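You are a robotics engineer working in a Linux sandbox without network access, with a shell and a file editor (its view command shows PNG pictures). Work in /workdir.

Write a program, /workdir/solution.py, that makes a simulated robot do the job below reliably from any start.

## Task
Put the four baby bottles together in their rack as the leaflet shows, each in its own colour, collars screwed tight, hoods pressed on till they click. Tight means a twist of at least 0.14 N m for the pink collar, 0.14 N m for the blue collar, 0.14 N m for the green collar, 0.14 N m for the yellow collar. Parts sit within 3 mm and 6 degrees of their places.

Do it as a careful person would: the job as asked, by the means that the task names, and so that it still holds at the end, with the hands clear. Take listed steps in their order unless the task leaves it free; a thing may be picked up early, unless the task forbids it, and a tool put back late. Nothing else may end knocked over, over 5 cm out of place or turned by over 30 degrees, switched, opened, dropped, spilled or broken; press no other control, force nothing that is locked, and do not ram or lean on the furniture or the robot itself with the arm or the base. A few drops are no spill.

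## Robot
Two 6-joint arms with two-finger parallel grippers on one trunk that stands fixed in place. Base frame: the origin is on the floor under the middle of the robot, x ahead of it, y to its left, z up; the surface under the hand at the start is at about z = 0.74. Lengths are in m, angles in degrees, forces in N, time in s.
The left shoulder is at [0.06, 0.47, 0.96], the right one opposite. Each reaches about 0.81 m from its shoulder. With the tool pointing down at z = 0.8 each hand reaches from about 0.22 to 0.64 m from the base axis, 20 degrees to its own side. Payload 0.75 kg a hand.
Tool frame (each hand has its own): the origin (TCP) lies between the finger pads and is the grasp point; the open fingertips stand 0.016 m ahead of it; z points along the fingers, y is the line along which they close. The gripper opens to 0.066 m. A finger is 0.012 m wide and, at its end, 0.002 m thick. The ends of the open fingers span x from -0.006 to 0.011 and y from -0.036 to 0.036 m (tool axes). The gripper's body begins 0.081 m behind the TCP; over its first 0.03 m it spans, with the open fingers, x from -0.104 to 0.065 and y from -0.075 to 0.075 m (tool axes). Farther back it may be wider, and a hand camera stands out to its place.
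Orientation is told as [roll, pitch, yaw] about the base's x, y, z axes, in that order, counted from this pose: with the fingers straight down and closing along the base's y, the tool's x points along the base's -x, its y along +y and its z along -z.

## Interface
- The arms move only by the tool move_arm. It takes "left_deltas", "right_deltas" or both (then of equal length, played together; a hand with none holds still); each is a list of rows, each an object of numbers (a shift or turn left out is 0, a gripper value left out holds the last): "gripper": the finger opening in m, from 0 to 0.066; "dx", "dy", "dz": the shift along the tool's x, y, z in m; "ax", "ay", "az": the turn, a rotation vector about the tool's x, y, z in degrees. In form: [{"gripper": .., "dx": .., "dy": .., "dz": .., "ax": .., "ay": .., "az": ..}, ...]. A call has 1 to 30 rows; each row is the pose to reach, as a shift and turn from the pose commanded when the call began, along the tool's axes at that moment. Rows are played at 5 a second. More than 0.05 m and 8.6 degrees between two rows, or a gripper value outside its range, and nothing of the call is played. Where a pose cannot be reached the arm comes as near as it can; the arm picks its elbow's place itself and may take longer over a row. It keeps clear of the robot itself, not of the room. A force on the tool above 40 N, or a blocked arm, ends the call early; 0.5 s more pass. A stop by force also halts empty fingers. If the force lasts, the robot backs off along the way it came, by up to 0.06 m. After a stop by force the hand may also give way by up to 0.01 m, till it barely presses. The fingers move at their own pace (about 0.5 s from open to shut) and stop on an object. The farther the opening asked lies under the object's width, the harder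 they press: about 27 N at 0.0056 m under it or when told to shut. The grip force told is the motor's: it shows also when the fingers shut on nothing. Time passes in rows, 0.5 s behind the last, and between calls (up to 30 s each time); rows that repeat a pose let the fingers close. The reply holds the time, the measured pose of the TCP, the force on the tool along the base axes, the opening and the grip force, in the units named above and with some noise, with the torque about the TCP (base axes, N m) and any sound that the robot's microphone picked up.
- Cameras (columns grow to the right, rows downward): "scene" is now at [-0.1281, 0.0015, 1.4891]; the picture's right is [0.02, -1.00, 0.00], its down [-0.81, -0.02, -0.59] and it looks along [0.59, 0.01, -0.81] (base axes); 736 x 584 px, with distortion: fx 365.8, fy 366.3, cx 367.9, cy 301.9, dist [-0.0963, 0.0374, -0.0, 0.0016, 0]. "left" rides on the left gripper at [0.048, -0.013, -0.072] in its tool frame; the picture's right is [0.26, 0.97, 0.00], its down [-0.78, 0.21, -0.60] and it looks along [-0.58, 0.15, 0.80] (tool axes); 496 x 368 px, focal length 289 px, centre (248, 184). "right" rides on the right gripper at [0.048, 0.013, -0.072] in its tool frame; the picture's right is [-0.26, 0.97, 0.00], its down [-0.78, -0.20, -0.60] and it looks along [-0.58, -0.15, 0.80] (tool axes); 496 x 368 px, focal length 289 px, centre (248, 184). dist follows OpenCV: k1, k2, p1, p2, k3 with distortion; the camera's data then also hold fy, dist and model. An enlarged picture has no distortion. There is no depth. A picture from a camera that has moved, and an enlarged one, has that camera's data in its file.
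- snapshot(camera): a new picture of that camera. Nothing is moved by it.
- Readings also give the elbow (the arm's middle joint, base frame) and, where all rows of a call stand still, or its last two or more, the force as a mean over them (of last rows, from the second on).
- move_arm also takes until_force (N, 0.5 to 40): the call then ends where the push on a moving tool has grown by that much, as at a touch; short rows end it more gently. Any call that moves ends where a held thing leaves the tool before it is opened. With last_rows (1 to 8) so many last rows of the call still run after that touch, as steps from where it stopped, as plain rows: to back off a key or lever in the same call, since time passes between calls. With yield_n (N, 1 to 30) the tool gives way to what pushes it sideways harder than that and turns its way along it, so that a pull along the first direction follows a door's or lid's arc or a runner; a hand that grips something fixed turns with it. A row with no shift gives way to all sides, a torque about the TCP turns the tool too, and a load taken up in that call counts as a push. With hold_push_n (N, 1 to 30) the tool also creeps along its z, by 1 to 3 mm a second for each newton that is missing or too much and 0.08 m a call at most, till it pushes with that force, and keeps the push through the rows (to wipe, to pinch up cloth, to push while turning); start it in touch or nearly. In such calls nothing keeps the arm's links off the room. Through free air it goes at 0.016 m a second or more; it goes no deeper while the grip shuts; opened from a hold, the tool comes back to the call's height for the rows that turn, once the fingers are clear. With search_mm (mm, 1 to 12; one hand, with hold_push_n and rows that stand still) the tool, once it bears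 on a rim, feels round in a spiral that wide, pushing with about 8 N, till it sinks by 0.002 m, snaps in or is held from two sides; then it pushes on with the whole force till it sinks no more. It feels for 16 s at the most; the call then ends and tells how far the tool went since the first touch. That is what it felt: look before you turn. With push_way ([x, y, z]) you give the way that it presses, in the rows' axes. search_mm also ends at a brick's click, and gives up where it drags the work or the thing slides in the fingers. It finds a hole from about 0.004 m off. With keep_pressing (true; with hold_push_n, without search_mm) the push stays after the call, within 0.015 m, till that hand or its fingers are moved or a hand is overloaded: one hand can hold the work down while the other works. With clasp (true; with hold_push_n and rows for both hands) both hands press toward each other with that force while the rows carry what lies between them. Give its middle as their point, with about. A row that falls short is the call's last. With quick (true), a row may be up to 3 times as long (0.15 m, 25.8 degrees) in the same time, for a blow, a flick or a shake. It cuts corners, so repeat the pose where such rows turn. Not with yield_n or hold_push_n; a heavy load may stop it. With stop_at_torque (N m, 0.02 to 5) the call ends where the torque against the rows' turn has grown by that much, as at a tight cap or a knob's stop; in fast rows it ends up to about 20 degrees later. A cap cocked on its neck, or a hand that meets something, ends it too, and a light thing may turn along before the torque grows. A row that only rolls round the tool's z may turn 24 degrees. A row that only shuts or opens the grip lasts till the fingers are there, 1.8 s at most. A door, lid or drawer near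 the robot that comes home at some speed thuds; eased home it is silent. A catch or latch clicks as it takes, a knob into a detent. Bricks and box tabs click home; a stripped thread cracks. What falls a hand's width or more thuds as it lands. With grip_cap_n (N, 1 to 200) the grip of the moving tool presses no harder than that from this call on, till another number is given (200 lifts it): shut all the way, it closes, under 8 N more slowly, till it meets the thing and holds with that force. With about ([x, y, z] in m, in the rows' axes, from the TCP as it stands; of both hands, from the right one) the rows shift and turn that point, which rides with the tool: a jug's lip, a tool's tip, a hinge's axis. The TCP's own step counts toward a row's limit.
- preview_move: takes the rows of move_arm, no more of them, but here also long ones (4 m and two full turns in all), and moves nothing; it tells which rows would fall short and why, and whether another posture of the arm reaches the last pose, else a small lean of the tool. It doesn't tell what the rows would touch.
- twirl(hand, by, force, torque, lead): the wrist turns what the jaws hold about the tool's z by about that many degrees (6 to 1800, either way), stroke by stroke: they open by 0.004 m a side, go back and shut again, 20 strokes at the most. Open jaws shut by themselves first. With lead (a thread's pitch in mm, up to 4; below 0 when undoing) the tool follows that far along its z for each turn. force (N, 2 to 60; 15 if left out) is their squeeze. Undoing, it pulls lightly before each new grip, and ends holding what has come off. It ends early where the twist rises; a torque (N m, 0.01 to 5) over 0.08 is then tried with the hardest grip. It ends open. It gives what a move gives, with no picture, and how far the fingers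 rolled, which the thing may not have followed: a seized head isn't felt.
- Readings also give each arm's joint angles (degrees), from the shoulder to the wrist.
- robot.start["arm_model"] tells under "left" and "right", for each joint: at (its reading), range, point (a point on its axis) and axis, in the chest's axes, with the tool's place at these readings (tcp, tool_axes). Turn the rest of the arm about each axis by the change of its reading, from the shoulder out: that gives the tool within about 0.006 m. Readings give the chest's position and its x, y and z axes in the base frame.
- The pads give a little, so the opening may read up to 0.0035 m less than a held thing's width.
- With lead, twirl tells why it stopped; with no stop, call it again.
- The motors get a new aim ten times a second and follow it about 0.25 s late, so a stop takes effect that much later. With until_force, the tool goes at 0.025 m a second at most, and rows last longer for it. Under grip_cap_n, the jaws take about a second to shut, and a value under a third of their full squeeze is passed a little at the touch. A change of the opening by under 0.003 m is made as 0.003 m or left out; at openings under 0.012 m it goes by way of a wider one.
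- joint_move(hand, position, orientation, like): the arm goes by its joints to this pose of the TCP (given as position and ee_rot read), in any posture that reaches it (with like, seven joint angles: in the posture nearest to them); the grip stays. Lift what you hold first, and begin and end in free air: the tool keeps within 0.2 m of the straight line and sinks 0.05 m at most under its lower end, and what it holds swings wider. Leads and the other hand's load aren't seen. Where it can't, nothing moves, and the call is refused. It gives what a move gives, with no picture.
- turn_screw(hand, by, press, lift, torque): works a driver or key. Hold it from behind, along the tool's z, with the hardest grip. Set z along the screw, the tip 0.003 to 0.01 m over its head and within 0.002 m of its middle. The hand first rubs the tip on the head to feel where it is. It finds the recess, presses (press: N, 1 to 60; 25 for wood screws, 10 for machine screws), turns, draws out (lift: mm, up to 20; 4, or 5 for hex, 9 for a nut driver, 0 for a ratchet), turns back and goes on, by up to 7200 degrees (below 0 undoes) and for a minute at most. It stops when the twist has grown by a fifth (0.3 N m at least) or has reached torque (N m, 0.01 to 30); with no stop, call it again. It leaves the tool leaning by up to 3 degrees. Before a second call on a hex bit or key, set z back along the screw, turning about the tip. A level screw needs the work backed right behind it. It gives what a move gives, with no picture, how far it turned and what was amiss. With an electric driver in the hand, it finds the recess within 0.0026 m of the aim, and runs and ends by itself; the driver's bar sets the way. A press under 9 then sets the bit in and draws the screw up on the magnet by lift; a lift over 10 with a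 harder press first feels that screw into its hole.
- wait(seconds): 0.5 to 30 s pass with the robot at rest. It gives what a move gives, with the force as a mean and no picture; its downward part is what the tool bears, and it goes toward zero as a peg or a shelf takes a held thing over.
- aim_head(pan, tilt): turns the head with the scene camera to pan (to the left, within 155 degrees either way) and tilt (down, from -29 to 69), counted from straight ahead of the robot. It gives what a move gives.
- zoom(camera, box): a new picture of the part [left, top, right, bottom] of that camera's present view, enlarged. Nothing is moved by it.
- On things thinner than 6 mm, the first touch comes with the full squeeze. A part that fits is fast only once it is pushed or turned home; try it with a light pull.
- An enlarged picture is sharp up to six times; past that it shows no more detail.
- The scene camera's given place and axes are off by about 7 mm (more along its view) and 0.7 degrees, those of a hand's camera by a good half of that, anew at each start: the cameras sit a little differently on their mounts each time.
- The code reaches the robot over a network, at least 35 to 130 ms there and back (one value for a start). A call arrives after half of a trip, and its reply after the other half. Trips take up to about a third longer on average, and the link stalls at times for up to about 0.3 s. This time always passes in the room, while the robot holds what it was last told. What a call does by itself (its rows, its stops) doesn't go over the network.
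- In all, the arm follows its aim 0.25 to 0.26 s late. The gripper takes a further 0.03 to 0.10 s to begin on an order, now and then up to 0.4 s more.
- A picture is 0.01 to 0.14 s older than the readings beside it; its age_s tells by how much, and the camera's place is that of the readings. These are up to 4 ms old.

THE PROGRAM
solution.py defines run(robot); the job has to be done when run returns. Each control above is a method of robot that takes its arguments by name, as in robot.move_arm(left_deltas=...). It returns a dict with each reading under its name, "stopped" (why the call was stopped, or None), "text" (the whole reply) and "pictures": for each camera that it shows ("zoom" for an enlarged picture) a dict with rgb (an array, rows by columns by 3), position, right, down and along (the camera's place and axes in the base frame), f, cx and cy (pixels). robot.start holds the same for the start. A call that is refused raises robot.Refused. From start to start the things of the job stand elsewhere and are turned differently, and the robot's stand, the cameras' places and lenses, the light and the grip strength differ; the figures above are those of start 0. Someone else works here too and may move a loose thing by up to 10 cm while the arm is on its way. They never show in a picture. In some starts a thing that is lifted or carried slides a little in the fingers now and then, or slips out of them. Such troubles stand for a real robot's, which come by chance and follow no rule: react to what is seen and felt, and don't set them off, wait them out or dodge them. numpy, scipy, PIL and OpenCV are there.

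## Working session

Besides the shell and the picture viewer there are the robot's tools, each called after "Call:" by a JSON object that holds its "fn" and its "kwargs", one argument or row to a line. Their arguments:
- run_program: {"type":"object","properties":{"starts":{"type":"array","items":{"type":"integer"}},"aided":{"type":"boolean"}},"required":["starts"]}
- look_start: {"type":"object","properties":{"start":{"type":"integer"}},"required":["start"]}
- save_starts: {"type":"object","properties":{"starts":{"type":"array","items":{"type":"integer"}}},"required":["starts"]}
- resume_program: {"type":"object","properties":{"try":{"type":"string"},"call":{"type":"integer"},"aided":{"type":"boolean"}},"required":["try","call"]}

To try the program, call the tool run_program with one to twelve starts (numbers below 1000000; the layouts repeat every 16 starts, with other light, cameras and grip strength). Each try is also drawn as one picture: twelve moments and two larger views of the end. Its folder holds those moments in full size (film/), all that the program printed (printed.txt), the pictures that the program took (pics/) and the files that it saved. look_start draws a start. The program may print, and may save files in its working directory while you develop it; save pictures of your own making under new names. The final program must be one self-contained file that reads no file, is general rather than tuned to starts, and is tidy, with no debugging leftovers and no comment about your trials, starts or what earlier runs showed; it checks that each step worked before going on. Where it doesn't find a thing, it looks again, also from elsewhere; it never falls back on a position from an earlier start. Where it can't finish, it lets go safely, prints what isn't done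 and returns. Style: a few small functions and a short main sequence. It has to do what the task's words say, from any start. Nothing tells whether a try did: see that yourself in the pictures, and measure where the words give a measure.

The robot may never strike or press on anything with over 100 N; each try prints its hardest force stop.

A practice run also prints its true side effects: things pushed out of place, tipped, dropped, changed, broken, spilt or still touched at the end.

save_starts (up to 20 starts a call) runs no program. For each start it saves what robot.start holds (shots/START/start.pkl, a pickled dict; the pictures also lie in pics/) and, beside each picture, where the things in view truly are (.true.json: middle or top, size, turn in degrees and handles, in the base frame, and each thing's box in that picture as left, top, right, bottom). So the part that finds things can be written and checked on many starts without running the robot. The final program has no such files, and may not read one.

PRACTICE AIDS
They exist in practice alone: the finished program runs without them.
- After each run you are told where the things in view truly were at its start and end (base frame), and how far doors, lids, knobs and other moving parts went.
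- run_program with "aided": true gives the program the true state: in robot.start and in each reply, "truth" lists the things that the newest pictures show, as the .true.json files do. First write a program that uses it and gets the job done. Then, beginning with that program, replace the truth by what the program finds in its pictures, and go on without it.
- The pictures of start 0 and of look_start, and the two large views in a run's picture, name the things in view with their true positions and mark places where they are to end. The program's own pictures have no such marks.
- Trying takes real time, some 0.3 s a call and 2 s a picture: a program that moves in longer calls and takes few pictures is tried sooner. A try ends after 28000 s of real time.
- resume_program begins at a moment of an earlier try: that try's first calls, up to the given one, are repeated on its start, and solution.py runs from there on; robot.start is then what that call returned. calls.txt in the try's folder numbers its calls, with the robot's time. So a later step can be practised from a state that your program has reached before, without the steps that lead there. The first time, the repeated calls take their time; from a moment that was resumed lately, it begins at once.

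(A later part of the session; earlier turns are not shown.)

```bash
cd /workdir && cat dbg.py build.sh ed.py
```

```text
# ---- debug tail
import pickle, os, time, traceback
np.set_printoptions(precision=2, suppress=True, linewidth=200)
SHOTS, DBG = [], dict(calls=0, truth=[], states={})
LOG = open('log.txt', 'w', buffering=1)
def print(*a): LOG.write(' '.join(map(str, a)) + '\n')
def plain(p): return p and (p.kind, p.colour, p.pose.p, p.pose.R, p.squash)
def unplain(t): return t and Part(t[0], t[1], Pose(t[2], t[3]), *t[4:])
def fmt(x):
    if isinstance(x, np.ndarray): return '[' + ' '.join(f'{v:.3f}' if abs(x).max() < 1.3 else f'{v:.1f}' for v in x.ravel()) + ']'
    return f'{x:.4g}' if isinstance(x, float) else str(x)
def note(tag, view, part, *info):
    rig = DBG['rig']; parts = part if isinstance(part, list) else [part] if part else []
    extra = ''
    if view is not None and len(parts) == 1:
        T = [t for t in DBG['truth'] if parts[0].kind.replace('ring', 'rack') in t['name'] and norm(np.array(t['centre']) - parts[0].middle) < .03]
        T.sort(key=lambda t: norm(np.array(t['centre']) - parts[0].middle))
        if T: extra = f" | T d={fmt((parts[0].middle - T[0]['centre']) * 1000 + 1e-9)} tilt {T[0]['tilt']}"
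    for v in view if isinstance(view, list) else [view] if view is not None else []:
        SHOTS.append(dict(tag=tag, jpg=cv2.imencode('.png', v.rgb.astype(np.uint8))[1], f=v.f, cx=v.centre[0] + .5, cy=v.centre[1] + .5, p=v.pose.p, R=v.pose.R,
                          side=v.arm and v.arm.side, q=getattr(v, 'q', None), tool=v.arm and (v.arm.pose.p, v.arm.pose.R), width=v.arm and v.arm.width, parts=[plain(p) for p in parts], truth=DBG['truth']))
    print(f"{rig.last['time_s']:.0f}s c{DBG['calls']}", f'#{len(SHOTS) - 1}' if view is not None else '', tag, parts[0] if len(parts) == 1 else '', *map(fmt, info), extra)
class Proxy:
    def __init__(self, robot): self.real, self.start, self.Refused = robot, robot.start, robot.Refused
    def __getattr__(self, name):
        def call(**kw):
            DBG['calls'] += 1
            r = getattr(self.real, name)(**kw)
            if r.get('pictures') and 'truth' in r: DBG['truth'] = r['truth']
            heard = [l for l in r['text'].split('\n') if l.startswith('heard')]
            if heard or r.get('stopped'): print('   !', name, heard, r.get('stopped'))
            return r
        return call
def save_state(bench, tag):
    rig = bench.rig
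    DBG['states'][DBG['calls']] = dict(tag=tag, errors=rig.errors, head=rig.head if not DBG['states'] else None,
        arms=[dict(errors=a.errors, aim=a.aim.copy(), strain=a.strain, held=plain(a.held), held_width=a.held_width, parked=a.parked) for a in rig.arms],
        loose=[plain(p) for p in bench.loose], holders=[plain(p) for p in bench.holders], askew=[plain(p) for p in bench.askew],
        stacks={c: [plain(p) for p in s] for c, s in bench.stacks.items()}, edge=bench.edge, done=set(bench.done), origin=bench.origin and (bench.origin.p, bench.origin.R))
    print(f"== {tag} t={rig.last['time_s']:.0f} call {DBG['calls']} cpu {time.process_time():.0f}")
def load_state(bench, D, call):
    S, rig = D['states'][call], bench.rig
    rig.errors, rig.head = S['errors'], D['head']
    for a, s in zip(rig.arms, S['arms']): a.__dict__.update(s); a.held = unplain(s['held'])
    bench.loose, bench.holders, bench.askew = ([unplain(p) for p in S[k]] for k in ('loose', 'holders', 'askew'))
    bench.stacks = {c: [unplain(p) for p in s] for c, s in S['stacks'].items()}; bench.edge, bench.done = S['edge'], S['done']
    bench.origin = S['origin'] and Pose(*S['origin']); DBG['calls'] = call
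_run, _next_move, _draw_rack, _look_round, _Bench, _Rig = run, next_move, draw_rack, look_round, Bench, Rig
class Halt(Exception): pass
def next_move(bench, kind):
    save_state(bench, kind)
    if OPT.get('until') == kind or OPT.get('moves', 1e9) <= 0: raise Halt()
    more = _next_move(bench, kind)
    if more and 'moves' in OPT: OPT['moves'] -= 1
    return more
def draw_rack(bench):
    if 'resume' in OPT and DBG['D']['states'][OPT['resume'][1]]['tag'] != 'rack': return
    save_state(bench, 'rack'); return _draw_rack(bench)
def look_round(bench):
    if 'resume' not in OPT: return _look_round(bench)
    load_state(bench, DBG['D'], OPT['resume'][1]); bench.rig.call('wait', seconds=.5)
def Rig(robot):
    rig = _Rig.__new__(_Rig); DBG['rig'] = rig; rig.__init__(robot); return rig
def run(robot):
    proxy = Proxy(robot)
    if 'resume' in OPT:
        DBG['D'] = pickle.load(open(f"/workdir/runs/{OPT['resume'][0]}/data.pkl", 'rb')); proxy.start = DBG['D']['start']
    try: _run(proxy)
    except Halt: pass
    except Exception: print(traceback.format_exc()); __import__('sys').stdout.write('CRASH\n')
    finally: pickle.dump(dict(shots=SHOTS, states=DBG['states'], start=proxy.start, head=DBG['rig'].head), open('data.pkl', 'wb'))
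#!/bin/bash
# build.sh "dict(...)" : src + debug tail with OPT (until=kind, moves=n, resume=(run,call)); build.sh : final (note lines stripped)
if [ -z "$1" ]; then cat src/*.py | grep -v '^ *note(' > solution.py; else (cat src/*.py dbg.py; echo "OPT = $1") > solution.py; fi; python3 -m py_compile solution.py
def sub(f,a,b):
    f='src/'+f if not f.startswith(('dbg','dev')) else f
    import glob
    f=glob.glob(f+'*')[0]
    s=open(f).read(); assert s.count(a)>=1,(f,a); open(f,'w').write(s.replace(a,b,1))
def redef(f,name,text):
    """replace a top-level def (or method if name starts with spaces)"""
    import glob,re
    f=glob.glob('src/'+f+'*')[0]; s=open(f).read()
    ind=name[:len(name)-len(name.lstrip())]; a=s.index('\n'+ind+'def '+name.strip()+'(')+1
    m=re.search(r'\n\n+(?=(?:'+ind+r')?[^\s])' if ind else r'\n\n\n(?=[^\s])',s[a:]); b=a+m.start() if m else len(s.rstrip('\n'))
    open(f,'w').write(s[:a]+text.strip('\n')+s[b:])
```

```bash
cd /workdir && sed -n 222,262p src/h_handle.py; cat dev.py; cat t31.py; ls runs; cat t29.py
```

```text
        return shown / (len(target.outline(eye.p)[0]) + 1) - 2.5 * norm(option.p - pose.p)
    return max((viewpoint(arm, pose.shifted(pose.R @ [x, y, 0] * [1, 1, 0]), target)
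                for x in (0, 0.03, 0.06) for y in (-0.07, -0.05, -0.03, 0, 0.03, 0.05, 0.07)), key=worth)


def put(bench, arm, colours):
    """Sets the held part on the stack where it belongs."""
    kind = arm.held.kind

    def aim(colour):
        poses, costs = put_costs(bench, arm, kind, colour, arm.held.pose.inv())
        return (*cheapest(arm, poses, costs + [0.5 * (norm(turn_of(p.R @ arm.pose.R.T)) > 10) for p in poses]), colour)

    cost, pose, colour = min((aim(c) for c in colours if arm.held.colour in (c, kind)), key=lambda a: a[0])
    if pose is None:
        raise Trouble(f'the {arm.held} cannot be brought to its place')
    seat = seat_of(bench, kind, colour)
    clear = max(part.columns()[:, 3].max() for part in bench.stacks[colour]) - seat.p[2] + 0.006
    top = max(thing.columns()[:, 3].max() for thing in bench.things() if norm((thing.middle - seat.p)[:2]) < 0.25)
    bench.go(arm, side_view(arm, pose.shifted(UP * (top + 0.015 - seat.p[2])), bench.stacks[colour][-1]))
    view = check_hold(arm, bench.things())
    locate(bench, view, colour, [arm.load])
    seat, pose = seat_of(bench, kind, colour), aim(colour)[1]
    if pose is None:
        raise Trouble(f'the {arm.held} cannot be brought to its place')
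    arm.move(arm.within_reach(pose.shifted(UP * (arm.pose.p[2] - pose.p[2]))), pose.shifted(UP * clear), step=0.02)
    arm.settle(pose.shifted(UP * clear), 0.0008, 4, arm.held.pose.p)
    note('above', None, None, (arm.load.pose.p - seat.p) * 1000)
    lower(arm, pose, seat, clear)
    let_go(arm, max(SHAPES[kind].height - FROM_ABOVE[kind].height, 0.02) + 0.015)
    if not check_seat(bench, arm, kind, colour):
        raise Trouble(f'the {kind} does not sit on the {colour} stack')


def lower(arm, pose, seat, clear):
    """Lowers the held part till it bears; if it hangs on a rim, rocks it in."""
    arm.move(pose, step=0.005)
    arm.move(pose, pose, push=3)
    note('down', arm.look(), arm.load, (arm.load.pose.p - seat.p) * 1000, arm.force)
    for radius in (0.002, 0.004):
        if arm.load.pose.p[2] - seat.p[2] > 0.004:
import glob, pickle, json, sys
def note(tag, view, part, *info): print('  ', tag, part if not isinstance(part, list) else '', *info)
exec('\n'.join(open(f).read() for f in sorted(glob.glob('/workdir/src/*.py'))), globals())
from mont import montage
np.set_printoptions(precision=2,suppress=True,linewidth=170)
def unplain(t): return t and Part(t[0], t[1], Pose(t[2], t[3]), *t[4:])
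def loadpic(path):
    p=json.load(open(path[:-4]+'.json')); p['rgb']=cv2.imread(path)[:,:,::-1].copy(); return p
def draw(view, parts, scale=1, col=(255,0,0), im=None, gap=.002):
    if im is None: im = cv2.resize(view.rgb.astype(np.uint8), None, fx=scale, fy=scale, interpolation=cv2.INTER_CUBIC)
    for s in parts:
        for u in view.pixel(s.outline(view.pose.p,[o for o in parts if o is not s],gap)[0]):
            if np.abs(u).max() < 1e4: cv2.circle(im, tuple(int(a) for a in np.round(((u + .5) * scale - .5) * 16)), 12, col, -1, cv2.LINE_AA, 4)
    return im
def truth_parts(T):
    out=[]
    for t in T:
        n=t['name'].split(); kind={'tube':'vent'}.get(n[-1],n[-1]); col=n[0] if n[0] in COLOURS else kind
        if kind=='rack':
            R=turn([0,0,t['yaw']+90])
            out+=[Part('ring',c,Pose(np.r_[t['centre'][:2],.769-SHAPES['ring'].height]+R@[a*.045,b*.045,0])) for c,a,b in (('pink',1,1),('blue',1,-1),('green',-1,1),('yellow',-1,-1))]
        elif t['tilt']==0: out.append(Part(kind,col,Pose(np.r_[t['centre'][:2],t['foot_top_z'][0]])))
    return out
def shot_view(s):
    if 'jpg' in s: s=dict(s,rgb=cv2.imdecode(s['jpg'],1))
    v=View(s,Pose(s['p'],s['R'])); v.tag=s['tag']; v.tool=s['tool'] and Pose(*s['tool']); v.side=s['side']; v.width=s.get('width'); v.q=s.get('q'); v.parts=[unplain(p) for p in s.get('parts',[])]; v.truth=s.get('truth'); return v
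def run_data(name):
    D=pickle.load(open(glob.glob(f'/workdir/runs/{name}*/data.pkl')[0] if name[-1]=='_' else f'/workdir/runs/{name}/data.pkl','rb')); return D
def bench_of(D, call):
    class R: start=D['start']
    rig=Rig(R); bench=Bench(rig); S=D['states'][call]
    rig.errors, rig.head = S['errors'], D['head']
    for a, s in zip(rig.arms, S['arms']): a.__dict__.update(s); a.held = unplain(s['held']); a.q=a.aim.copy()
    bench.loose, bench.holders, bench.askew = ([unplain(p) for p in S[k]] for k in ('loose', 'holders', 'askew'))
    bench.stacks = {c: [unplain(p) for p in s] for c, s in S['stacks'].items()}; bench.edge, bench.done = S['edge'], S['done']
    return bench
"""hand-over feasibility for all fallen grasps"""
from dev import *
import time
D=run_data('019_start5'); b=bench_of(D,282)
for a in b.rig.arms: a.errors=np.zeros(17)
G,T=b.rig.right,b.rig.left
for kind in sys.argv[1:]:
    col=kind if kind in TINTS else 'green'
    if kind!='vent':
        b=bench_of(run_data('019_start13'),dict(bottle=75,teat=415-7,collar=408,hood=max(k for k,s in run_data('019_start13')['states'].items() if s['tag']=='collar'))[kind] if kind!='teat' else 299)
        for a in b.rig.arms: a.errors=np.zeros(17)
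        G,T=b.rig.right,b.rig.left
    for grip,tilt,tool in grasps(kind,False):
        if abs(tilt)>MOST_TILT and abs(tilt)%20==(0 if kind!='vent' else abs(tilt)%20):
            G.held=Part(kind,col,tool.inv()); G.width=grip.width; t=time.time(); print(grip.width,tilt,end=' ')
            try: meeting(b,G,T,['green','blue'])
            except Trouble as e: print(e)
print(time.time()-t)
002_start0
003_start0
004_start0
005_start0
005_start1
006_start1
006_start10
006_start11
006_start4
006_start5
006_start6
006_start8
006_start9
007_start0
008_start0
009_start0
010_start0
011_start0
012_start0
013_start0
014_start0
015_start0
016_start16
016_start18
016_start23
016_start28
016_start29
016_start30
017_start0
017_start10
017_start12
017_start5
018_start0
018_start10
018_start13
018_start5
019_start10
019_start12
019_start13
019_start5
from t27 import *
def one(run):
    D=run_data(run); S=D['shots']; e,he,g=ERR[run]; out=[]; rng=np.random.default_rng(0)
    def cal(p): return p+np.array([g[0]-g[2]*p[1],g[1]+g[2]*p[0],0])/1000
    for line in open(f'runs/{run}/log.txt'):
        m=re.match(r'\d+s c(\d+) #(\d+) (survey|seat) (.*)',line)
        if not m or int(m[1])<=min(D['states']): continue
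        i=int(m[2])-2*(m[3]=='survey'); later=[k for k in D['states'] if k>=int(m[1])]
        if not later: continue
        b=bench_of(D,min(later)); b.rig.left.errors,b.rig.right.errors=e; b.rig.errors=he
        if m[3]=='survey': v=shot_view(S[i]); v.pose=b.rig.eye()
        else: v=redo(S[i],b.rig)
        R=[p for p in truth_parts(S[i]['truth']) if p.kind=='ring']
        if not R: continue
        tgt=np.mean([cal(r.pose.p) for r in R],0)
        if norm((tgt-b.rack.p)[:2])>.02: continue
        b.place_rack(b.rack.shifted((tgt-b.rack.p)*[1,1,0]+np.r_[rng.normal(0,.002,2),0]))
        ok=b.refine_rack(v); out.append((run,i,m[3] if ok else 'lost',(b.rack.p-tgt)*1000))
    return out
if __name__=='__main__':
    O=sum(Pool(2).map(one,list(ERR)),[])
    for k in sorted({o[2] for o in O}):
        E=np.array([o[3] for o in O if o[2]==k])
        if k=='lost': print([o[:2] for o in O if o[2]==k]); continue
        print(k,len(E),'rms xy',np.sqrt((E[:,:2]**2).sum(1).mean()).round(2),'z',E[:,2].mean().round(1),E[:,2].std().round(1),[(o[0],o[1],o[3].round(1).tolist()) for o in O if o[2]==k and norm(o[3][:2])>2.2])
```

```bash
cd /workdir && sed -n 1,140p runs/019_start13/log.txt | cut -c1-200
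```

```text
8s c13 #2 survey  20 of 20 1 
18s c15 #3 cal  4 
18s c15  adjust  [12, 10, 8, 4] [0.1 0.8 4.0] [2.6 -1.9 -4.1 -0.1 -0.3 0.9] [-0.027 0.160 -0.004 0.031 -0.026 0.074 0.054 0.828] 
21s c17 #4 cal  3 
21s c17  adjust  [12, 10, 8, 4, 3] [0.1 0.7 3.8] [0.2 -2.0 -5.8 -0.3 -0.6 0.8] [-0.041 -0.190 -0.042 -0.154 -0.125 0.099 0.198 0.250] 
25s c19 #5 cal  6 
32s c21 #6 cal  8 
32s c21  adjust  [12, 10, 8, 4, 3, 6, 8] [0.2 1.0 3.8] [1.5 0.6 -7.5 -0.2 -0.8 0.6] [-0.028 0.585 0.130 -0.176 0.390 0.071 -0.108 0.086] 
35s c23 #7 cal  12 
40s c25 #8 cal  5 
44s c27 #9 cal  6 
48s c29 #10 cal  3 
48s c29  adjust  [12, 10, 8, 4, 3, 6, 8, 12, 5, 6, 3] [0.4 1.4 5.2] [3.0 2.3 -7.0 -0.0 -1.0 0.6] [-0.186 0.006 -0.101 -0.071 0.223 0.154 -0.151 0.015] 
57s c32 #11 cal  10 
57s c32  adjust  [12, 10, 8, 4, 3, 6, 8, 12, 5, 6, 3, 10] [0.4 1.4 5.1] [3.1 1.2 -5.8 0.0 -1.1 0.3] [0.407 -0.156 0.322 0.056 0.237 0.166 -0.151 0.021] 
60s c34 #12 cal  8 
60s c34  adjust  [12, 10, 8, 4, 3, 6, 8, 12, 5, 6, 3, 10, 8] [0.4 1.5 5.1] [4.0 0.5 -4.7 0.1 -1.3 0.2] [0.410 0.246 -0.441 0.240 0.244 0.167 -0.151 0.020] 
65s c36 #13 cal  4 
72s c38 #14 cal  7 
72s c38  adjust  [12, 10, 8, 4, 3, 6, 8, 12, 5, 6, 3, 10, 8, 4, 7] [0.4 1.5 5.0] [5.1 0.1 -2.6 0.2 -1.5 -0.1] [0.129 0.240 0.099 0.056 0.238 0.172 -0.132 0.029] 
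76s c40 #15 cal  6 
80s c42 #16 cal  6 
84s c44 #17 cal  7 
89s c46 #18 cal  3 
89s c46  adjust  [12, 10, 8, 4, 3, 6, 8, 12, 5, 6, 3, 10, 8, 4, 7, 6, 6, 7, 3] [0.7 2.0 5.0] [2.6 0.3 0.8 0.4 -1.5 0.1] [0.085 0.119 -0.003 0.059 -0.102 -0.094 0.083 0.102] 
94s c56 #21 survey  20 of 20 1 
== rack t=94 call 56 cpu 23
94s c56  rack  [0.404 0.097 0.749] -17.53 [0.365 0.015 0.749] 0.2801 
106s c58 #22 locate yellow ring ['r', 'r', 'r', 'r'] [1.2 -4.2 2.2 0.0] 0.95 [-0.211 -0.077 -0.317] 
110s c62 #23 last yellow ring 0.97 [-0.2 0.5 -1.7] 0.0213 
111s c63  at  [-0.186 -0.165 0.720] [1.1 -0.4 2.1] 
118s c65  drawn  left 10 [2.3 3.3 0.4] [-3.6 10.8 -1.3] 0.0033 0.0035 
126s c75 #26 survey  20 of 20 1 
126s c75  rack  [0.363 0.024 0.749] 2.981 [0.365 0.015 0.749] 0.2801 
== bottle t=126 call 75 cpu 30
133s c77 #27 examine green bottle (0 0.748 0.79 0.96) [-5.5 -0.3 4.9]  | T d=[-1.1 8.8 3.9] tilt 0
133s c77  plan green bottle left 0.4 10 0.0376 green 
136s c80 #28 last green bottle 0.93 [-0.605 0.496 -0.348] 0.0519  | T d=[-1.7 9.3 3.6] tilt 0
139s c83  at  [0.749 -0.611 0.845] [2.2 -0.5 2.7] 
143s c86 #29 hold green bottle 0.74 [0.802 0.396 -1.105] 0.77 [1.066 0.358 -1.225] [0.050 -0.641 0.000] 0.0378  | T d=[-2.6 9.6 2.3] tilt 1
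147s c88 #30 hold green bottle 0.53 [0.748 0.795 -0.013] 0.54 [0.898 0.985 -0.636] [0.800 -0.074 -0.000] 0.0378  | T d=[7.1 -0.4 0.6] tilt 1
147s c88 #31 locate green ring ['r', 'r'] [1.4 -4.2 2.0 -0.2] 0.96 [0.001 0.002 -0.478] 
151s c91  above  [0.2 0.2 26.4] 
154s c94 #32 down green bottle [-0.4 0.9 -1.6] [-3.0 4.6 4.0]  | T d=[6.5 1.2 0.3] tilt 1
159s c99 #33 seat green bottle 0.62 0.72 [-0.9 -0.2 -1.4] 0  | T d=[6.1 1.2 0.6] tilt 0
== bottle t=159 call 99 cpu 32
163s c101 #34 examine yellow bottle (0 0.748 0.89 0.99) [-3.4 1.4 4.6]  | T d=[0.3 8.8 3.6] tilt 0
163s c101  plan yellow bottle left 0.4 10 0.0376 yellow 
165s c104 #35 last yellow bottle 0.98 [-0.386 0.495 -0.828] 0.0517  | T d=[-0.1 9.3 2.7] tilt 0
168s c106  at  [0.422 -0.462 -1.247] [2.4 -0.6 2.5] 
171s c109 #36 hold yellow bottle 0.86 [0.738 0.308 -0.317] 0.89 [0.820 0.336 -0.274] [0.067 -0.326 -0.000] 0.0385  | T d=[-0.2 9.5 2.8] tilt 1
176s c111 #37 hold yellow bottle 0.63 [0.624 0.865 -0.073] 0.77 [6.4 0.7 1.6] [0.4 -6.3 -0.0] 0.0385  | T d=[7.5 0.9 0.0] tilt 0
176s c111 #38 locate yellow ring ['r', 'r', 'r'] [0.6 1.9 0.0 0.1] 0.91 [-0.135 -0.124 -0.427] 
182s c116  above  [0.9 0.6 25.2] 
185s c119 #39 down yellow bottle [0.417 -1.057 0.252] [0.8 -0.2 7.2]  | T d=[7.4 3.4 -0.7] tilt 3
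190s c124 #40 seat yellow bottle 0.52 0.62 [-1.4 0.7 -1.2] 0  | T d=[7.4 2.9 -1.2] tilt 0
193s c126 #41 seat yellow bottle 0.71 0.81 [-1.3 -0.0 -0.1] 0  | T d=[7.6 2.2 -0.0] tilt 0
== bottle t=193 call 126 cpu 35
196s c128 #42 examine pink bottle (0 0.736 0.27 0.26) [4.6 13.8 -6.7]  | T d=[24.1 -5.4 -7.7] tilt 0
Trouble: the pink bottle is not where it was.
203s c135 #45 survey  18 of 18 1 
== bottle t=203 call 135 cpu 41
211s c137 #46 examine blue bottle (0 0.749 0.89 0.97) [-0.1 -1.6 6.3]  | T d=[1.3 4.4 5.3] tilt 0
211s c137  plan blue bottle left 0.8 15 0.0376 blue 
214s c140 #47 last blue bottle 0.92 [-1.036 0.667 -0.422] 0.0519  | T d=[0.2 5.1 4.9] tilt 0
217s c143  at  [0.279 -0.528 1.096] [1.7 1.2 2.7] 
220s c146 #48 hold blue bottle 0.83 [1.111 0.187 -0.264] 0.83 [1.3 0.2 -0.2] [-0.113 -0.554 0.000] 0.0378  | T d=[-1.0 4.7 5.1] tilt 1
224s c148 #49 hold blue bottle 0.91 [1.025 -0.022 0.100] 0.76 [5.2 2.6 0.8] [2.1 -4.5 -0.0] 0.0378  | T d=[4.1 4.7 1.2] tilt 0
224s c148 #50 locate blue ring ['r', 'b', 'r', 'r'] [-0.6 2.1 -1.0 -0.0] 0.66 [0.229 -0.030 -0.032] 
231s c153  above  [-0.3 2.2 21.3] 
234s c156 #51 down blue bottle [-0.2 0.5 -2.9] [3.9 -5.1 9.6]  | T d=[7.0 5.3 -3.9] tilt 0
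239s c161 #52 seat blue bottle 0.75 0.85 [1.104 -1.256 -0.900] 0  | T d=[8.2 4.5 -1.9] tilt 0
== bottle t=239 call 161 cpu 43
243s c163 #53 examine pink bottle (97 0.788 0.27 0.41) (0 0.747 0.90 1.00) (83 0.768 0.27 0.48) (178 0.841 0.45 0.76) (91 0.771 0.22 0.47) (110 0.788 0.21 0.49) [-28.1 -13.3 26.6]  | T d=[2.5 7.5 2.6]
243s c163  plan pink bottle left 0.6 10 0.0376 pink 
247s c165 #54 examine pink bottle (0 0.747 0.72 1.00) [-0.029 -0.272 0.732]  | T d=[2.5 7.2 3.3] tilt 0
247s c165  plan pink bottle left 0.6 10 0.0376 pink 
250s c168 #55 last pink bottle 0.99 [-0.829 1.123 -0.777] 0.0517  | T d=[1.6 8.3 2.5] tilt 0
252s c170  at  [1.170 -0.566 0.681] [1.8 -1.3 2.7] 
255s c173 #56 hold pink bottle 0.91 [-0.138 0.255 -0.395] 0.88 [-0.500 0.284 -0.539] [0.030 0.972 -0.000] 0.0374  | T d=[0.5 8.6 2.8] tilt 0
258s c175 #57 hold pink bottle 0.62 [1.1 0.5 -1.8] 0.66 [1.5 0.7 -1.8] [0.256 -1.137 0.000] 0.0374  | T d=[3.7 4.7 1.2] tilt 1
258s c175 #58 locate pink ring ['r', 'b', 'r', 'r', 'r'] [-0.2 -0.7 1.8 -0.2] 0.81 [0.193 0.022 0.016] 
266s c180  above  [-2.1 0.8 25.0] 
268s c183 #59 down pink bottle [-0.9 0.9 -3.5] [3.2 -3.7 7.6]  | T d=[5.9 4.5 -1.7] tilt 0
273s c188 #60 seat pink bottle 0.74 0.84 [-1.4 -0.4 -1.0] 0  | T d=[4.3 5.4 0.8] tilt 0
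== bottle t=273 call 188 cpu 45
280s c195 #63 survey  16 of 16 1 
== vent t=280 call 195 cpu 48
288s c197 #64 examine vent (0 0.742 0.89 1.00) (0 0.743 0.87 1.00) (0 0.742 0.89 1.00) (73 0.744 0.46 0.60) [1.291 0.042 -0.960]  | T d=[8.9 6.0 2.0] tilt 0
288s c197  plan vent right 0.3 10 0.0144 yellow 
291s c200 #65 last vent 0.96 [0.021 0.009 0.196] 0.0279  | T d=[8.9 6.0 2.2] tilt 0
293s c202  at  [-0.429 1.162 0.687] [1.9 0.2 2.1] 
296s c205 #66 hold vent 0.93 [0.890 -0.423 0.289] 0.93 [1.9 -0.5 -0.1] [0.0 -1.4 -0.0] 0.0134  | T d=[8.1 6.5 1.8] tilt 1
301s c207 #67 hold vent 0.92 [0.107 -0.107 0.112] 0.91 [0.482 -0.309 -0.025] [-0.368 -0.761 -0.000] 0.0134  | T d=[5.6 3.9 -1.4] tilt 0
301s c207 #68 locate yellow bottle ['b', 'r', 'b', 'r', 'r', 'b'] [-0.354 0.783 -0.280 0.293] 0.83 [-0.247 -0.045 -0.006]  | T d=[7.5 4.5 -0.3] tilt 0
304s c209  above  [0.1 0.6 48.7] 
308s c212 #69 down vent [1.5 -0.1 0.1] [3.1 3.2 14.4]  | T d=[6.1 4.3 -0.9] tilt 0
313s c217 #70 seat vent 0.96 1.06 [-0.116 0.859 -0.111] 1.6  | T d=[5.9 4.0 -1.1] tilt 0
== vent t=313 call 217 cpu 52
317s c219 #71 examine vent (0 0.755 1.00 1.00) (0 0.755 1.00 1.00) (0 0.755 1.00 0.72) (71 0.756 0.43 0.45) [0.6 1.7 1.5]  | T d=[7.9 6.4 1.5] tilt 0
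317s c219  plan vent right 0.5 10 0.0144 blue 
320s c222 #72 last vent 1 [-0.119 -0.220 0.345] 0.0279  | T d=[7.8 6.2 1.8] tilt 0
324s c226  at  [-0.345 -0.887 -0.580] [-5.5 -3.5 1.8] 
328s c229 #73 hold vent 0.88 [0.635 -0.514 -0.654] 0.93 [-0.600 -0.535 -0.496] [-0.1 2.1 -0.0] 0.0136  | T d=[8.4 7.6 0.7] tilt 3
331s c231 #74 hold vent 0.9 [-0.400 -0.172 -0.215] 0.92 [-1.4 -0.2 0.1] [-0.3 1.7 -0.0] 0.0134  | T d=[6.5 5.6 -1.2] tilt 3
331s c231 #75 locate blue bottle ['r', 'b', 'r', 'b'] [-0.119 0.005 0.611 -0.323] 0.72 [-0.373 0.150 0.576]  | T d=[5.9 5.9 1.2] tilt 0
337s c236  above  [0.9 1.1 49.1] 
341s c239 #76 down vent [0.705 0.668 -0.798] [-6.3 -8.1 3.1]  | T d=[6.0 5.3 -0.9] tilt 1
346s c244 #77 seat vent 1 1.1 [-0.443 0.465 -0.810] 0.5  | T d=[5.9 6.0 -0.9] tilt 0
== vent t=346 call 244 cpu 55
349s c246 #78 examine vent (0 0.755 0.99 1.00) (0 0.755 0.99 1.00) (0 0.755 0.99 0.62) (58 0.747 0.51 0.54) [1.8 0.5 1.1]  | T d=[8.0 5.8 1.1] tilt 0
349s c246  plan vent right 0.6 15 0.0144 green 
352s c249 #79 last vent 1 [-0.280 0.006 0.072] 0.0279  | T d=[7.7 5.8 1.2] tilt 0
354s c251  at  [0.155 -0.183 0.020] [1.1 1.1 3.6] 
358s c254 #80 hold vent 0.88 [0.317 -0.202 0.147] 0.93 [1.050 -0.138 -0.240] [0.344 -1.059 0.000] 0.0136  | T d=[7.3 5.7 0.7] tilt 1
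362s c256 #81 hold vent 0.95 [-0.172 -0.202 0.153] 0.96 [0.035 -0.295 0.097] [-0.289 -0.419 -0.000] 0.0136  | T d=[4.4 4.3 -2.2] tilt 1
362s c256 #82 locate green bottle ['r', 'b', 'r', 'b', 'r'] [0.429 -0.011 0.003 0.171] 0.79 [-0.526 -0.052 -0.606]  | T d=[6.1 5.4 -0.6] tilt 0
368s c260  above  [0.4 0.3 48.7] 
371s c263 #83 down vent [0.445 0.329 -1.010] [3.8 6.7 12.0]  | T d=[5.1 4.7 -1.7] tilt 0
376s c268 #84 seat vent 0.95 1.05 [-1.238 0.002 -0.776] 0.9  | T d=[5.5 4.2 -1.5] tilt 0
== vent t=376 call 268 cpu 58
380s c270 #85 examine vent (0 0.756 0.96 1.00) (0 0.756 0.96 1.00) (0 0.755 0.93 0.45) (78 0.753 0.51 0.64) [0.3 0.1 1.6]  | T d=[6.6 7.0 1.6] tilt 0
380s c270  plan vent right 2.5 30 0.0144 pink 
383s c273 #86 last vent 0.95 [0.016 -0.174 0.077] 0.0286  | T d=[6.6 6.9 1.7] tilt 0
384s c274  at  [0.224 -0.297 -0.875] [2.1 0.3 2.0] 
388s c277 #87 hold vent 0.92 [-0.372 -0.226 0.400] 0.93 [-1.212 -0.111 0.316] [0.2 1.5 -0.0] 0.0136  | T d=[6.5 7.1 1.7] tilt 2
391s c279 #88 hold vent 0.94 [-0.688 -0.028 0.008] 0.94 [-0.944 -0.043 -0.190] [-0.016 1.076 0.000] 0.0136  | T d=[4.8 4.3 -1.0] tilt 2
391s c279 #89 locate pink bottle ['v', 'r', 'b', 'r', 'v'] [-0.940 -0.854 0.783 0.469] 0.71 [0.325 -0.740 -0.433]  | T d=[4.6 5.4 0.4] tilt 0
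398s c284  above  [0.2 0.2 48.5] 
402s c287 #90 down vent [-0.341 0.224 -0.455] [-1.2 -1.2 8.3]  | T d=[5.0 5.4 -0.4] tilt 0
407s c292 #91 seat vent 0.96 1.06 [-0.444 -0.019 -1.049] 0.8  | T d=[4.9 5.0 -1.0] tilt 0
== vent t=407 call 292 cpu 60
415s c299 #94 survey  12 of 12 6 
== teat t=415 call 299 cpu 62
422s c301 #95 examine teat (0 0.747 0.83 0.90) [-1.0 0.8 3.5]  | T d=[7.6 4.3 2.5] tilt 0
422s c301  plan teat right 0.3 10 0.0296 yellow 
426s c305 #96 last teat 0.92 [0.187 0.015 0.242] 0.0436  | T d=[7.8 4.3 2.7] tilt 0
430s c309  at  [0.458 -0.180 -0.426] [1.2 -0.5 -4.8] 
434s c312 #97 hold teat 0.8 [2.3 -0.8 -3.0] 0.8 [2.6 -0.9 -3.6] [-0.038 0.182 0.000] 0.0238  | T d=[9.8 5.7 -0.3] tilt 0
438s c314 #98 hold teat 0.81 [0.135 -0.152 -0.593] 0.79 [0.193 -0.176 -1.025] [0.210 1.272 -0.000] 0.0238  | T d=[7.0 5.6 -3.0] tilt 1
```

```bash
cd /workdir && sed -n 256,292p src/h_handle.py; grep -n "stroke\|turn \|ledge\|press\|!" runs/019_start12/log.txt | cut -c1-220 | head -120
```

```text
def lower(arm, pose, seat, clear):
    """Lowers the held part till it bears; if it hangs on a rim, rocks it in."""
    arm.move(pose, step=0.005)
    arm.move(pose, pose, push=3)
    note('down', arm.look(), arm.load, (arm.load.pose.p - seat.p) * 1000, arm.force)
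    for radius in (0.002, 0.004):
        if arm.load.pose.p[2] - seat.p[2] > 0.004:
            arm.move(*[pose.shifted(spin.out(np.array([radius, 0, 0]))) for spin in SPINS[::2]], pose, push=2)
            note('rocked', None, arm.load, (arm.load.pose.p - seat.p) * 1000, arm.force)
    if arm.load.pose.p[2] - seat.p[2] > 0.005:
        arm.move(pose.shifted(UP * clear), step=0.01)
        raise Trouble(f'the {arm.held} does not go down')


def let_go(arm, rise, opening=None):
    pose = arm.pose
    arm.move(pose, pose)
    arm.held = None
    arm.grip(opening or min(arm.width + 0.014, OPEN))
    arm.move(arm.within_reach(pose.shifted(UP * rise)), step=0.012)


def set_down(bench, arm):
    """Sets the held part down where it was taken, or else behind the rack."""
    spots = [bench.origin.p, bench.rack.p + [0.135, np.sign(arm.shoulder[1]) * 0.04, 0]]
    places = [Pose([*spot[:2], FLOOR + 0.002]) for spot in spots] if held_from_above(arm) else [bench.origin]
    for place in places[-1:] if bench.origin.p[2] > FLOOR + 0.005 else places:
        poses = all_round(place, arm.held.pose.inv())
        cost, pose = cheapest(arm, poses, pose_costs(arm, poses, arm.width + 0.014, bench.things()))
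        if cost < 60:
            bench.go(arm, pose.shifted(UP * 0.06))
            arm.move(pose, step=0.008)
            return let_go(arm, 0.06)
    raise Trouble(f'there is no place to set the {arm.held} down')


def leaning(part):
74:   ! move_arm [] stopped in row 5 (left hand): the held thing left the tool; the commanded pose is now the measured one
240:798s c586  strokes yellow collar right 0 240 
241:810s c594  ledge  [-0.200 0.792 0.207] 0.0442 [-2.6 -2.6 8.2] 
242:814s c597  turn  1 12 [0.703 0.919 -0.003] -0.01 [1.9 3.8 16.5] 0.0442 None 
243:816s c598  turn  9 12 [1.046 1.210 0.080] -0.05 [-5.1 -6.5 14.4] 0.0442 None 
244:819s c599  turn  17 12 [1.5 1.3 0.0] -0.04 [-5.9 -6.9 14.4] 0.0442 None 
245:821s c600  turn  25 12 [1.113 -0.480 0.069] -0.05 [0.9 -0.8 5.2] 0.0442 None 
246:823s c601  turn  33 12 [0.745 -0.821 0.246] -0.01 [8.4 9.8 9.9] 0.0442 None 
247:826s c602  turn  41 12 [0.348 -1.067 0.273] 0.01 [7.2 9.4 9.6] 0.0442 None 
248:826s c602  stroke  240 3.1 -0.01 
249:842s c612  ledge  [-1.072 0.232 0.225] 0.0442 [-4.2 -2.6 7.8] 
250:846s c615  turn  1 24 [-0.172 0.924 -0.113] -0.06 [-0.1 1.3 22.8] 0.0441 None 
251:849s c616  turn  9 24 [0.332 0.393 0.042] -0.06 [-3.6 -2.1 21.9] 0.0441 None 
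252:851s c617  turn  17 24 [1.4 0.4 -0.2] -0.06 [4.7 6.5 28.3] 0.0441 None 
253:853s c618  turn  25 24 [-0.2 -1.4 0.4] -0.02 [3.3 3.9 13.1] 0.0441 None 
254:856s c619  turn  33 24 [1.1 -1.5 0.1] -0.04 [5.4 6.2 15.1] 0.0441 None 
255:858s c620  turn  41 24 [0.4 -2.4 0.1] -0.02 [7.8 8.1 17.4] 0.0439 None 
256:858s c620  stroke  480 0.3 0.02 
257:876s c631  ledge  [-0.190 0.282 0.438] 0.0466 [-1.2 -0.6 8.3] 
258:880s c634  turn  1 24 [0.612 0.897 -0.344] 0.01 [1.2 0.8 21.1] 0.0469 None 
259:883s c635  turn  9 24 [1.9 -0.6 -0.5] -0.24 [-3.1 -4.7 23.6] 0.0473 None 
260:885s c636  turn  17 24 [1.5 -0.3 -0.6] -0.21 [-2.9 -3.3 23.3] 0.0473 None 
261:887s c637  turn  25 24 [0.5 -2.3 -0.4] -0.18 [8.4 10.6 17.6] 0.0473 None 
262:890s c638  turn  33 24 [-0.5 -1.4 -0.3] -0.19 [2.6 3.1 15.9] 0.0473 None 
263:892s c639  turn  41 24 [-1.5 -0.8 -0.5] -0.16 [2.0 -1.1 15.2] 0.0473 None 
264:892s c639  stroke  720 -0.5 0.16 
265:912s c652  ledge  [0.834 0.111 -0.267] 0.0437 [5.2 7.4 13.4] 
266:917s c655  turn  1 24 [-0.222 -1.021 -0.485] -0.21 [1.9 2.3 24.2] 0.0437 None 
267:920s c656  turn  9 24 [0.436 -1.081 -0.661] -0.21 [-1.6 -4.3 24.0] 0.0437 None 
268:922s c657  turn  17 24 [0.012 -1.224 -0.755] -0.29 [-3.9 -5.9 22.7] 0.0437 None 
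269:922s c657  stroke  840 -0.7 0.29 
283:960s c691  strokes blue collar right 15 80 
284:973s c701  ledge  [0.7 -1.5 1.3] 0.0441 [-7.9 -6.7 7.7] 
285:977s c704  turn  1 12 [-2.5 -1.1 0.8] -0.05 [6.2 5.7 10.5] 0.0439 None 
286:979s c705  turn  9 12 [-3.2 1.9 0.7] -0.04 [-9.1 -7.3 15.8] 0.0439 None 
287:979s c705  stroke  80 5.3 0.04 
288:994s c717  ledge  [-0.984 1.009 0.135] 0.0469 [3.7 3.9 12.0] 
289:998s c720  turn  1 12 [-2.8 -0.6 0.5] 0.01 [1.2 1.8 7.0] 0.0468 None 
290:1000s c721  turn  9 12 [-1.048 0.680 0.331] 0.05 [-4.9 -6.7 13.6] 0.0468 None 
291:1000s c721  stroke  160 4.1 -0.05 
292:1014s c731  ledge  [1.8 -0.3 1.3] 0.0468 [-4.0 -4.9 5.5] 
293:1018s c734  turn  1 12 [-3.6 -1.4 0.8] -0.05 [7.3 5.9 11.9] 0.0438 None 
294:1020s c735  turn  9 12 [-3.4 1.7 1.0] -0.03 [-9.8 -7.8 16.1] 0.0438 None 
295:1020s c735  stroke  240 3.8 0.03 
296:1036s c747  ledge  [0.283 -0.867 1.049] 0.0466 [-8.1 -8.0 6.6] 
297:1040s c750  turn  1 12 [-3.0 -1.4 0.3] -0.02 [1.8 2.1 9.7] 0.0438 None 
298:1042s c751  turn  9 12 [-3.3 2.0 0.8] -0.02 [-7.6 -7.9 15.2] 0.0438 None 
299:1042s c751  stroke  320 2.7 0.02 
300:1058s c763  ledge  [0.4 -1.8 0.5] 0.0449 [-7.7 -7.2 6.8] 
301:1062s c766  turn  1 24 [-4.4 -1.4 0.4] -0 [3.6 3.1 18.1] 0.0449 None 
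302:1064s c767  turn  9 24 [-4.9 1.9 0.2] -0.01 [-3.2 -1.3 23.9] 0.0449 None 
303:1064s c767  stroke  400 1.2 0.01 
304:1080s c779  ledge  [0.3 -0.1 1.4] 0.0439 [-3.4 -3.1 4.3] 
305:1083s c782  turn  1 24 [-3.2 -1.0 0.5] -0.02 [7.1 7.2 21.0] 0.0439 None 
306:1086s c783  turn  9 24 [-3.5 1.8 0.2] -0.03 [-7.3 -7.5 23.1] 0.0439 None 
307:1086s c783  stroke  480 0.4 0.03 
308:1101s c795  ledge  [0.395 0.385 0.754] 0.0444 [-4.0 -4.7 7.7] 
309:1105s c798  turn  1 24 [-4.0 -1.6 0.6] -0.09 [7.3 6.8 19.3] 0.0445 None 
310:1108s c799  turn  9 24 [-2.4 1.6 -0.0] -0.21 [-5.7 -6.3 24.8] 0.0444 None 
311:1108s c799  stroke  560 -0 0.21 
325:1153s c832  strokes green collar left 0 240 
326:1165s c839  ledge  [1.0 -0.8 2.6] 0.0444 [3.2 -2.3 13.9] 
327:1169s c842  turn  1 12 [0.9 -0.3 2.5] -0.05 [-7.4 8.8 15.7] 0.0442 None 
328:1171s c843  turn  9 12 [1.2 -0.8 2.6] -0.05 [-1.6 2.3 16.5] 0.0442 None 
329:1173s c844  turn  17 12 [1.5 -1.4 2.6] -0.06 [1.7 -0.8 18.6] 0.0442 None 
330:1175s c845  turn  25 12 [0.3 -0.5 2.8] -0.01 [2.2 -3.7 8.5] 0.0442 None 
331:1178s c846  turn  33 12 [0.2 -0.7 2.6] -0.06 [4.5 -6.4 12.0] 0.0442 None 
332:1180s c847  turn  41 12 [0.0 -0.5 2.8] -0.04 [5.9 -9.3 10.5] 0.0442 None 
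333:1180s c847  stroke  240 5.6 0.04 
334:1200s c860  ledge  [-0.6 -0.0 2.9] 0.0442 [0.2 -1.3 12.1] 
335:1204s c863  turn  1 24 [-0.6 0.7 2.5] -0.06 [-4.2 4.0 25.1] 0.0442 None 
336:1206s c864  turn  9 24 [-0.9 0.9 2.5] -0.05 [-4.8 5.7 24.7] 0.0442 None 
337:1208s c865  turn  17 24 [-1.0 0.5 2.4] -0.05 [0.1 -1.5 26.5] 0.0442 None 
338:1210s c866  turn  25 24 [-1.7 0.9 2.7] -0.04 [9.4 -10.9 19.9] 0.0442 None 
339:1212s c867  turn  33 24 [-1.9 0.5 2.5] -0.02 [4.9 -6.8 18.2] 0.0442 None 
340:1215s c868  turn  41 24 [-2.3 1.1 2.3] -0.08 [6.5 -9.1 21.4] 0.0442 None 
341:1215s c868  stroke  480 2.5 0.08 
342:1234s c880  ledge  [0.4 0.4 2.9] 0.0442 [-5.5 8.7 6.8] 
343:1238s c883  turn  1 24 [0.3 0.9 2.2] -0.09 [-1.5 2.4 23.2] 0.0442 None 
344:1241s c884  turn  9 24 [0.1 0.9 1.9] -0.19 [-3.6 4.3 23.6] 0.0442 None 
345:1244s c885  turn  17 24 [0.1 0.5 2.1] -0.27 [-5.4 5.3 23.3] 0.0442 None 
346:1244s c885  stroke  600 2 0.27 
360:1299s c921  strokes pink collar left 15 100 
361:1311s c931  ledge  [-0.6 1.3 2.4] 0.0469 [-3.3 1.3 10.7] 
362:1315s c934  turn  1 12 [-2.0 2.0 1.9] 0.04 [3.6 -5.3 10.9] 0.0469 None 
363:1318s c935  turn  9 12 [-0.3 1.8 1.9] 0.03 [-8.7 7.6 15.0] 0.0468 None 
364:1319s c936  turn  17 12 [1.0 1.9 2.1] 0.02 [-4.7 4.2 16.6] 0.0468 None 
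365:1319s c936  stroke  100 6.5 -0.02 
366:1334s c947  ledge  [0.1 0.7 2.6] 0.0447 [2.1 -1.5 12.7] 
367:1339s c950  turn  1 12 [-1.8 0.8 2.6] -0.01 [9.4 -9.3 10.5] 0.0447 None 
368:1342s c951  turn  9 12 [-0.9 -0.3 2.3] -0.02 [-7.7 4.9 14.8] 0.0447 None 
369:1343s c952  turn  17 12 [-0.7 -0.4 2.6] -0 [-9.3 7.4 14.8] 0.0447 None 
370:1343s c952  stroke  200 5.8 0 
371:1358s c964  ledge  [-0.2 -1.3 2.4] 0.0469 [-8.7 9.1 8.0] 
372:1362s c967  turn  1 12 [-1.3 0.6 1.8] -0.09 [8.4 -7.6 11.6] 0.0469 None 
373:1364s c968  turn  9 12 [0.2 0.5 1.5] -0.12 [-9.6 8.2 14.9] 0.0469 None 
374:1366s c969  turn  17 12 [-0.0 0.5 1.9] -0.06 [-9.8 7.9 14.4] 0.0469 None 
375:1366s c969  stroke  300 4.1 0.06 
376:1382s c981  ledge  [0.4 1.4 2.3] 0.0466 [9.0 -10.6 15.5] 
377:1386s c984  turn  1 24 [-2.7 2.5 3.0] -0.1 [8.5 -9.0 18.3] 0.0435 None 
378:1388s c985  turn  9 24 [-1.7 0.6 2.5] 0.05 [-6.4 5.4 21.9] 0.0435 None 
379:1390s c986  turn  17 24 [-1.8 -0.2 2.4] 0.06 [-7.6 5.8 22.5] 0.0435 None 
380:1390s c986  stroke  400 3.5 -0.06 
381:1405s c998  ledge  [0.5 0.2 2.8] 0.0444 [-6.4 7.1 8.5] 
382:   ! move_arm [] stopped in row 1 (left hand): the force on the tool passed its limit at 40 N (the readings are from after the stop); the commanded pose is now the measured one
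383:1409s c1001  turn  1 24 [-1.8 1.6 3.0] -0.04 [9.3 -9.9 14.6] 0.0442 None 
384:1412s c1002  turn  9 24 [-1.1 -1.0 2.4] 0.06 [-7.0 5.2 18.8] 0.0442 None 
385:1413s c1003  turn  17 24 [-2.0 -1.6 2.4] -0.03 [-7.7 7.0 18.5] 0.0442 None 
386:1413s c1003  stroke  500 2.3 0.03 
387:1429s c1015  ledge  [0.5 -1.4 2.6] 0.0468 [4.4 -7.4 14.6] 
388:1433s c1018  turn  1 24 [-2.2 1.9 1.8] -0.17 [6.3 -8.7 20.5] 0.0466 None 
389:1436s c1019  turn  9 24 [0.7 2.5 1.7] -0.16 [-10.9 8.5 25.0] 0.0466 None 
390:1438s c1020  turn  17 24 [1.8 2.3 1.8] -0.2 [-9.7 8.8 23.8] 0.0466 None 
391:1438s c1020  stroke  600 1.7 0.2 
392:1451s c1029  ledge  [0.6 0.0 1.7] 0.0466 [-3.6 4.1 9.8] 
393:   ! move_arm [] stopped in row 8 (left hand): the torque grew by the amount asked; the commanded pose is now the measured one
394:1456s c1032  turn  1 24 [-1.5 2.7 3.4] -0.03 [-6.1 7.6 -2.9] 0.0465 stopped in row 8 (left hand): the torque grew by the amount asked; the commanded pose is now the measured one 
395:1456s c1032  stroke  640 3.4 0.03 
396:1467s c1041  ledge  [1.1 0.5 1.8] 0.0468 [6.3 -4.6 11.1] 
397:   ! move_arm [] stopped in row 1 (left hand): the force on the tool passed its limit at 40 N (the readings are from after the stop); the commanded pose is now the measured one
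```

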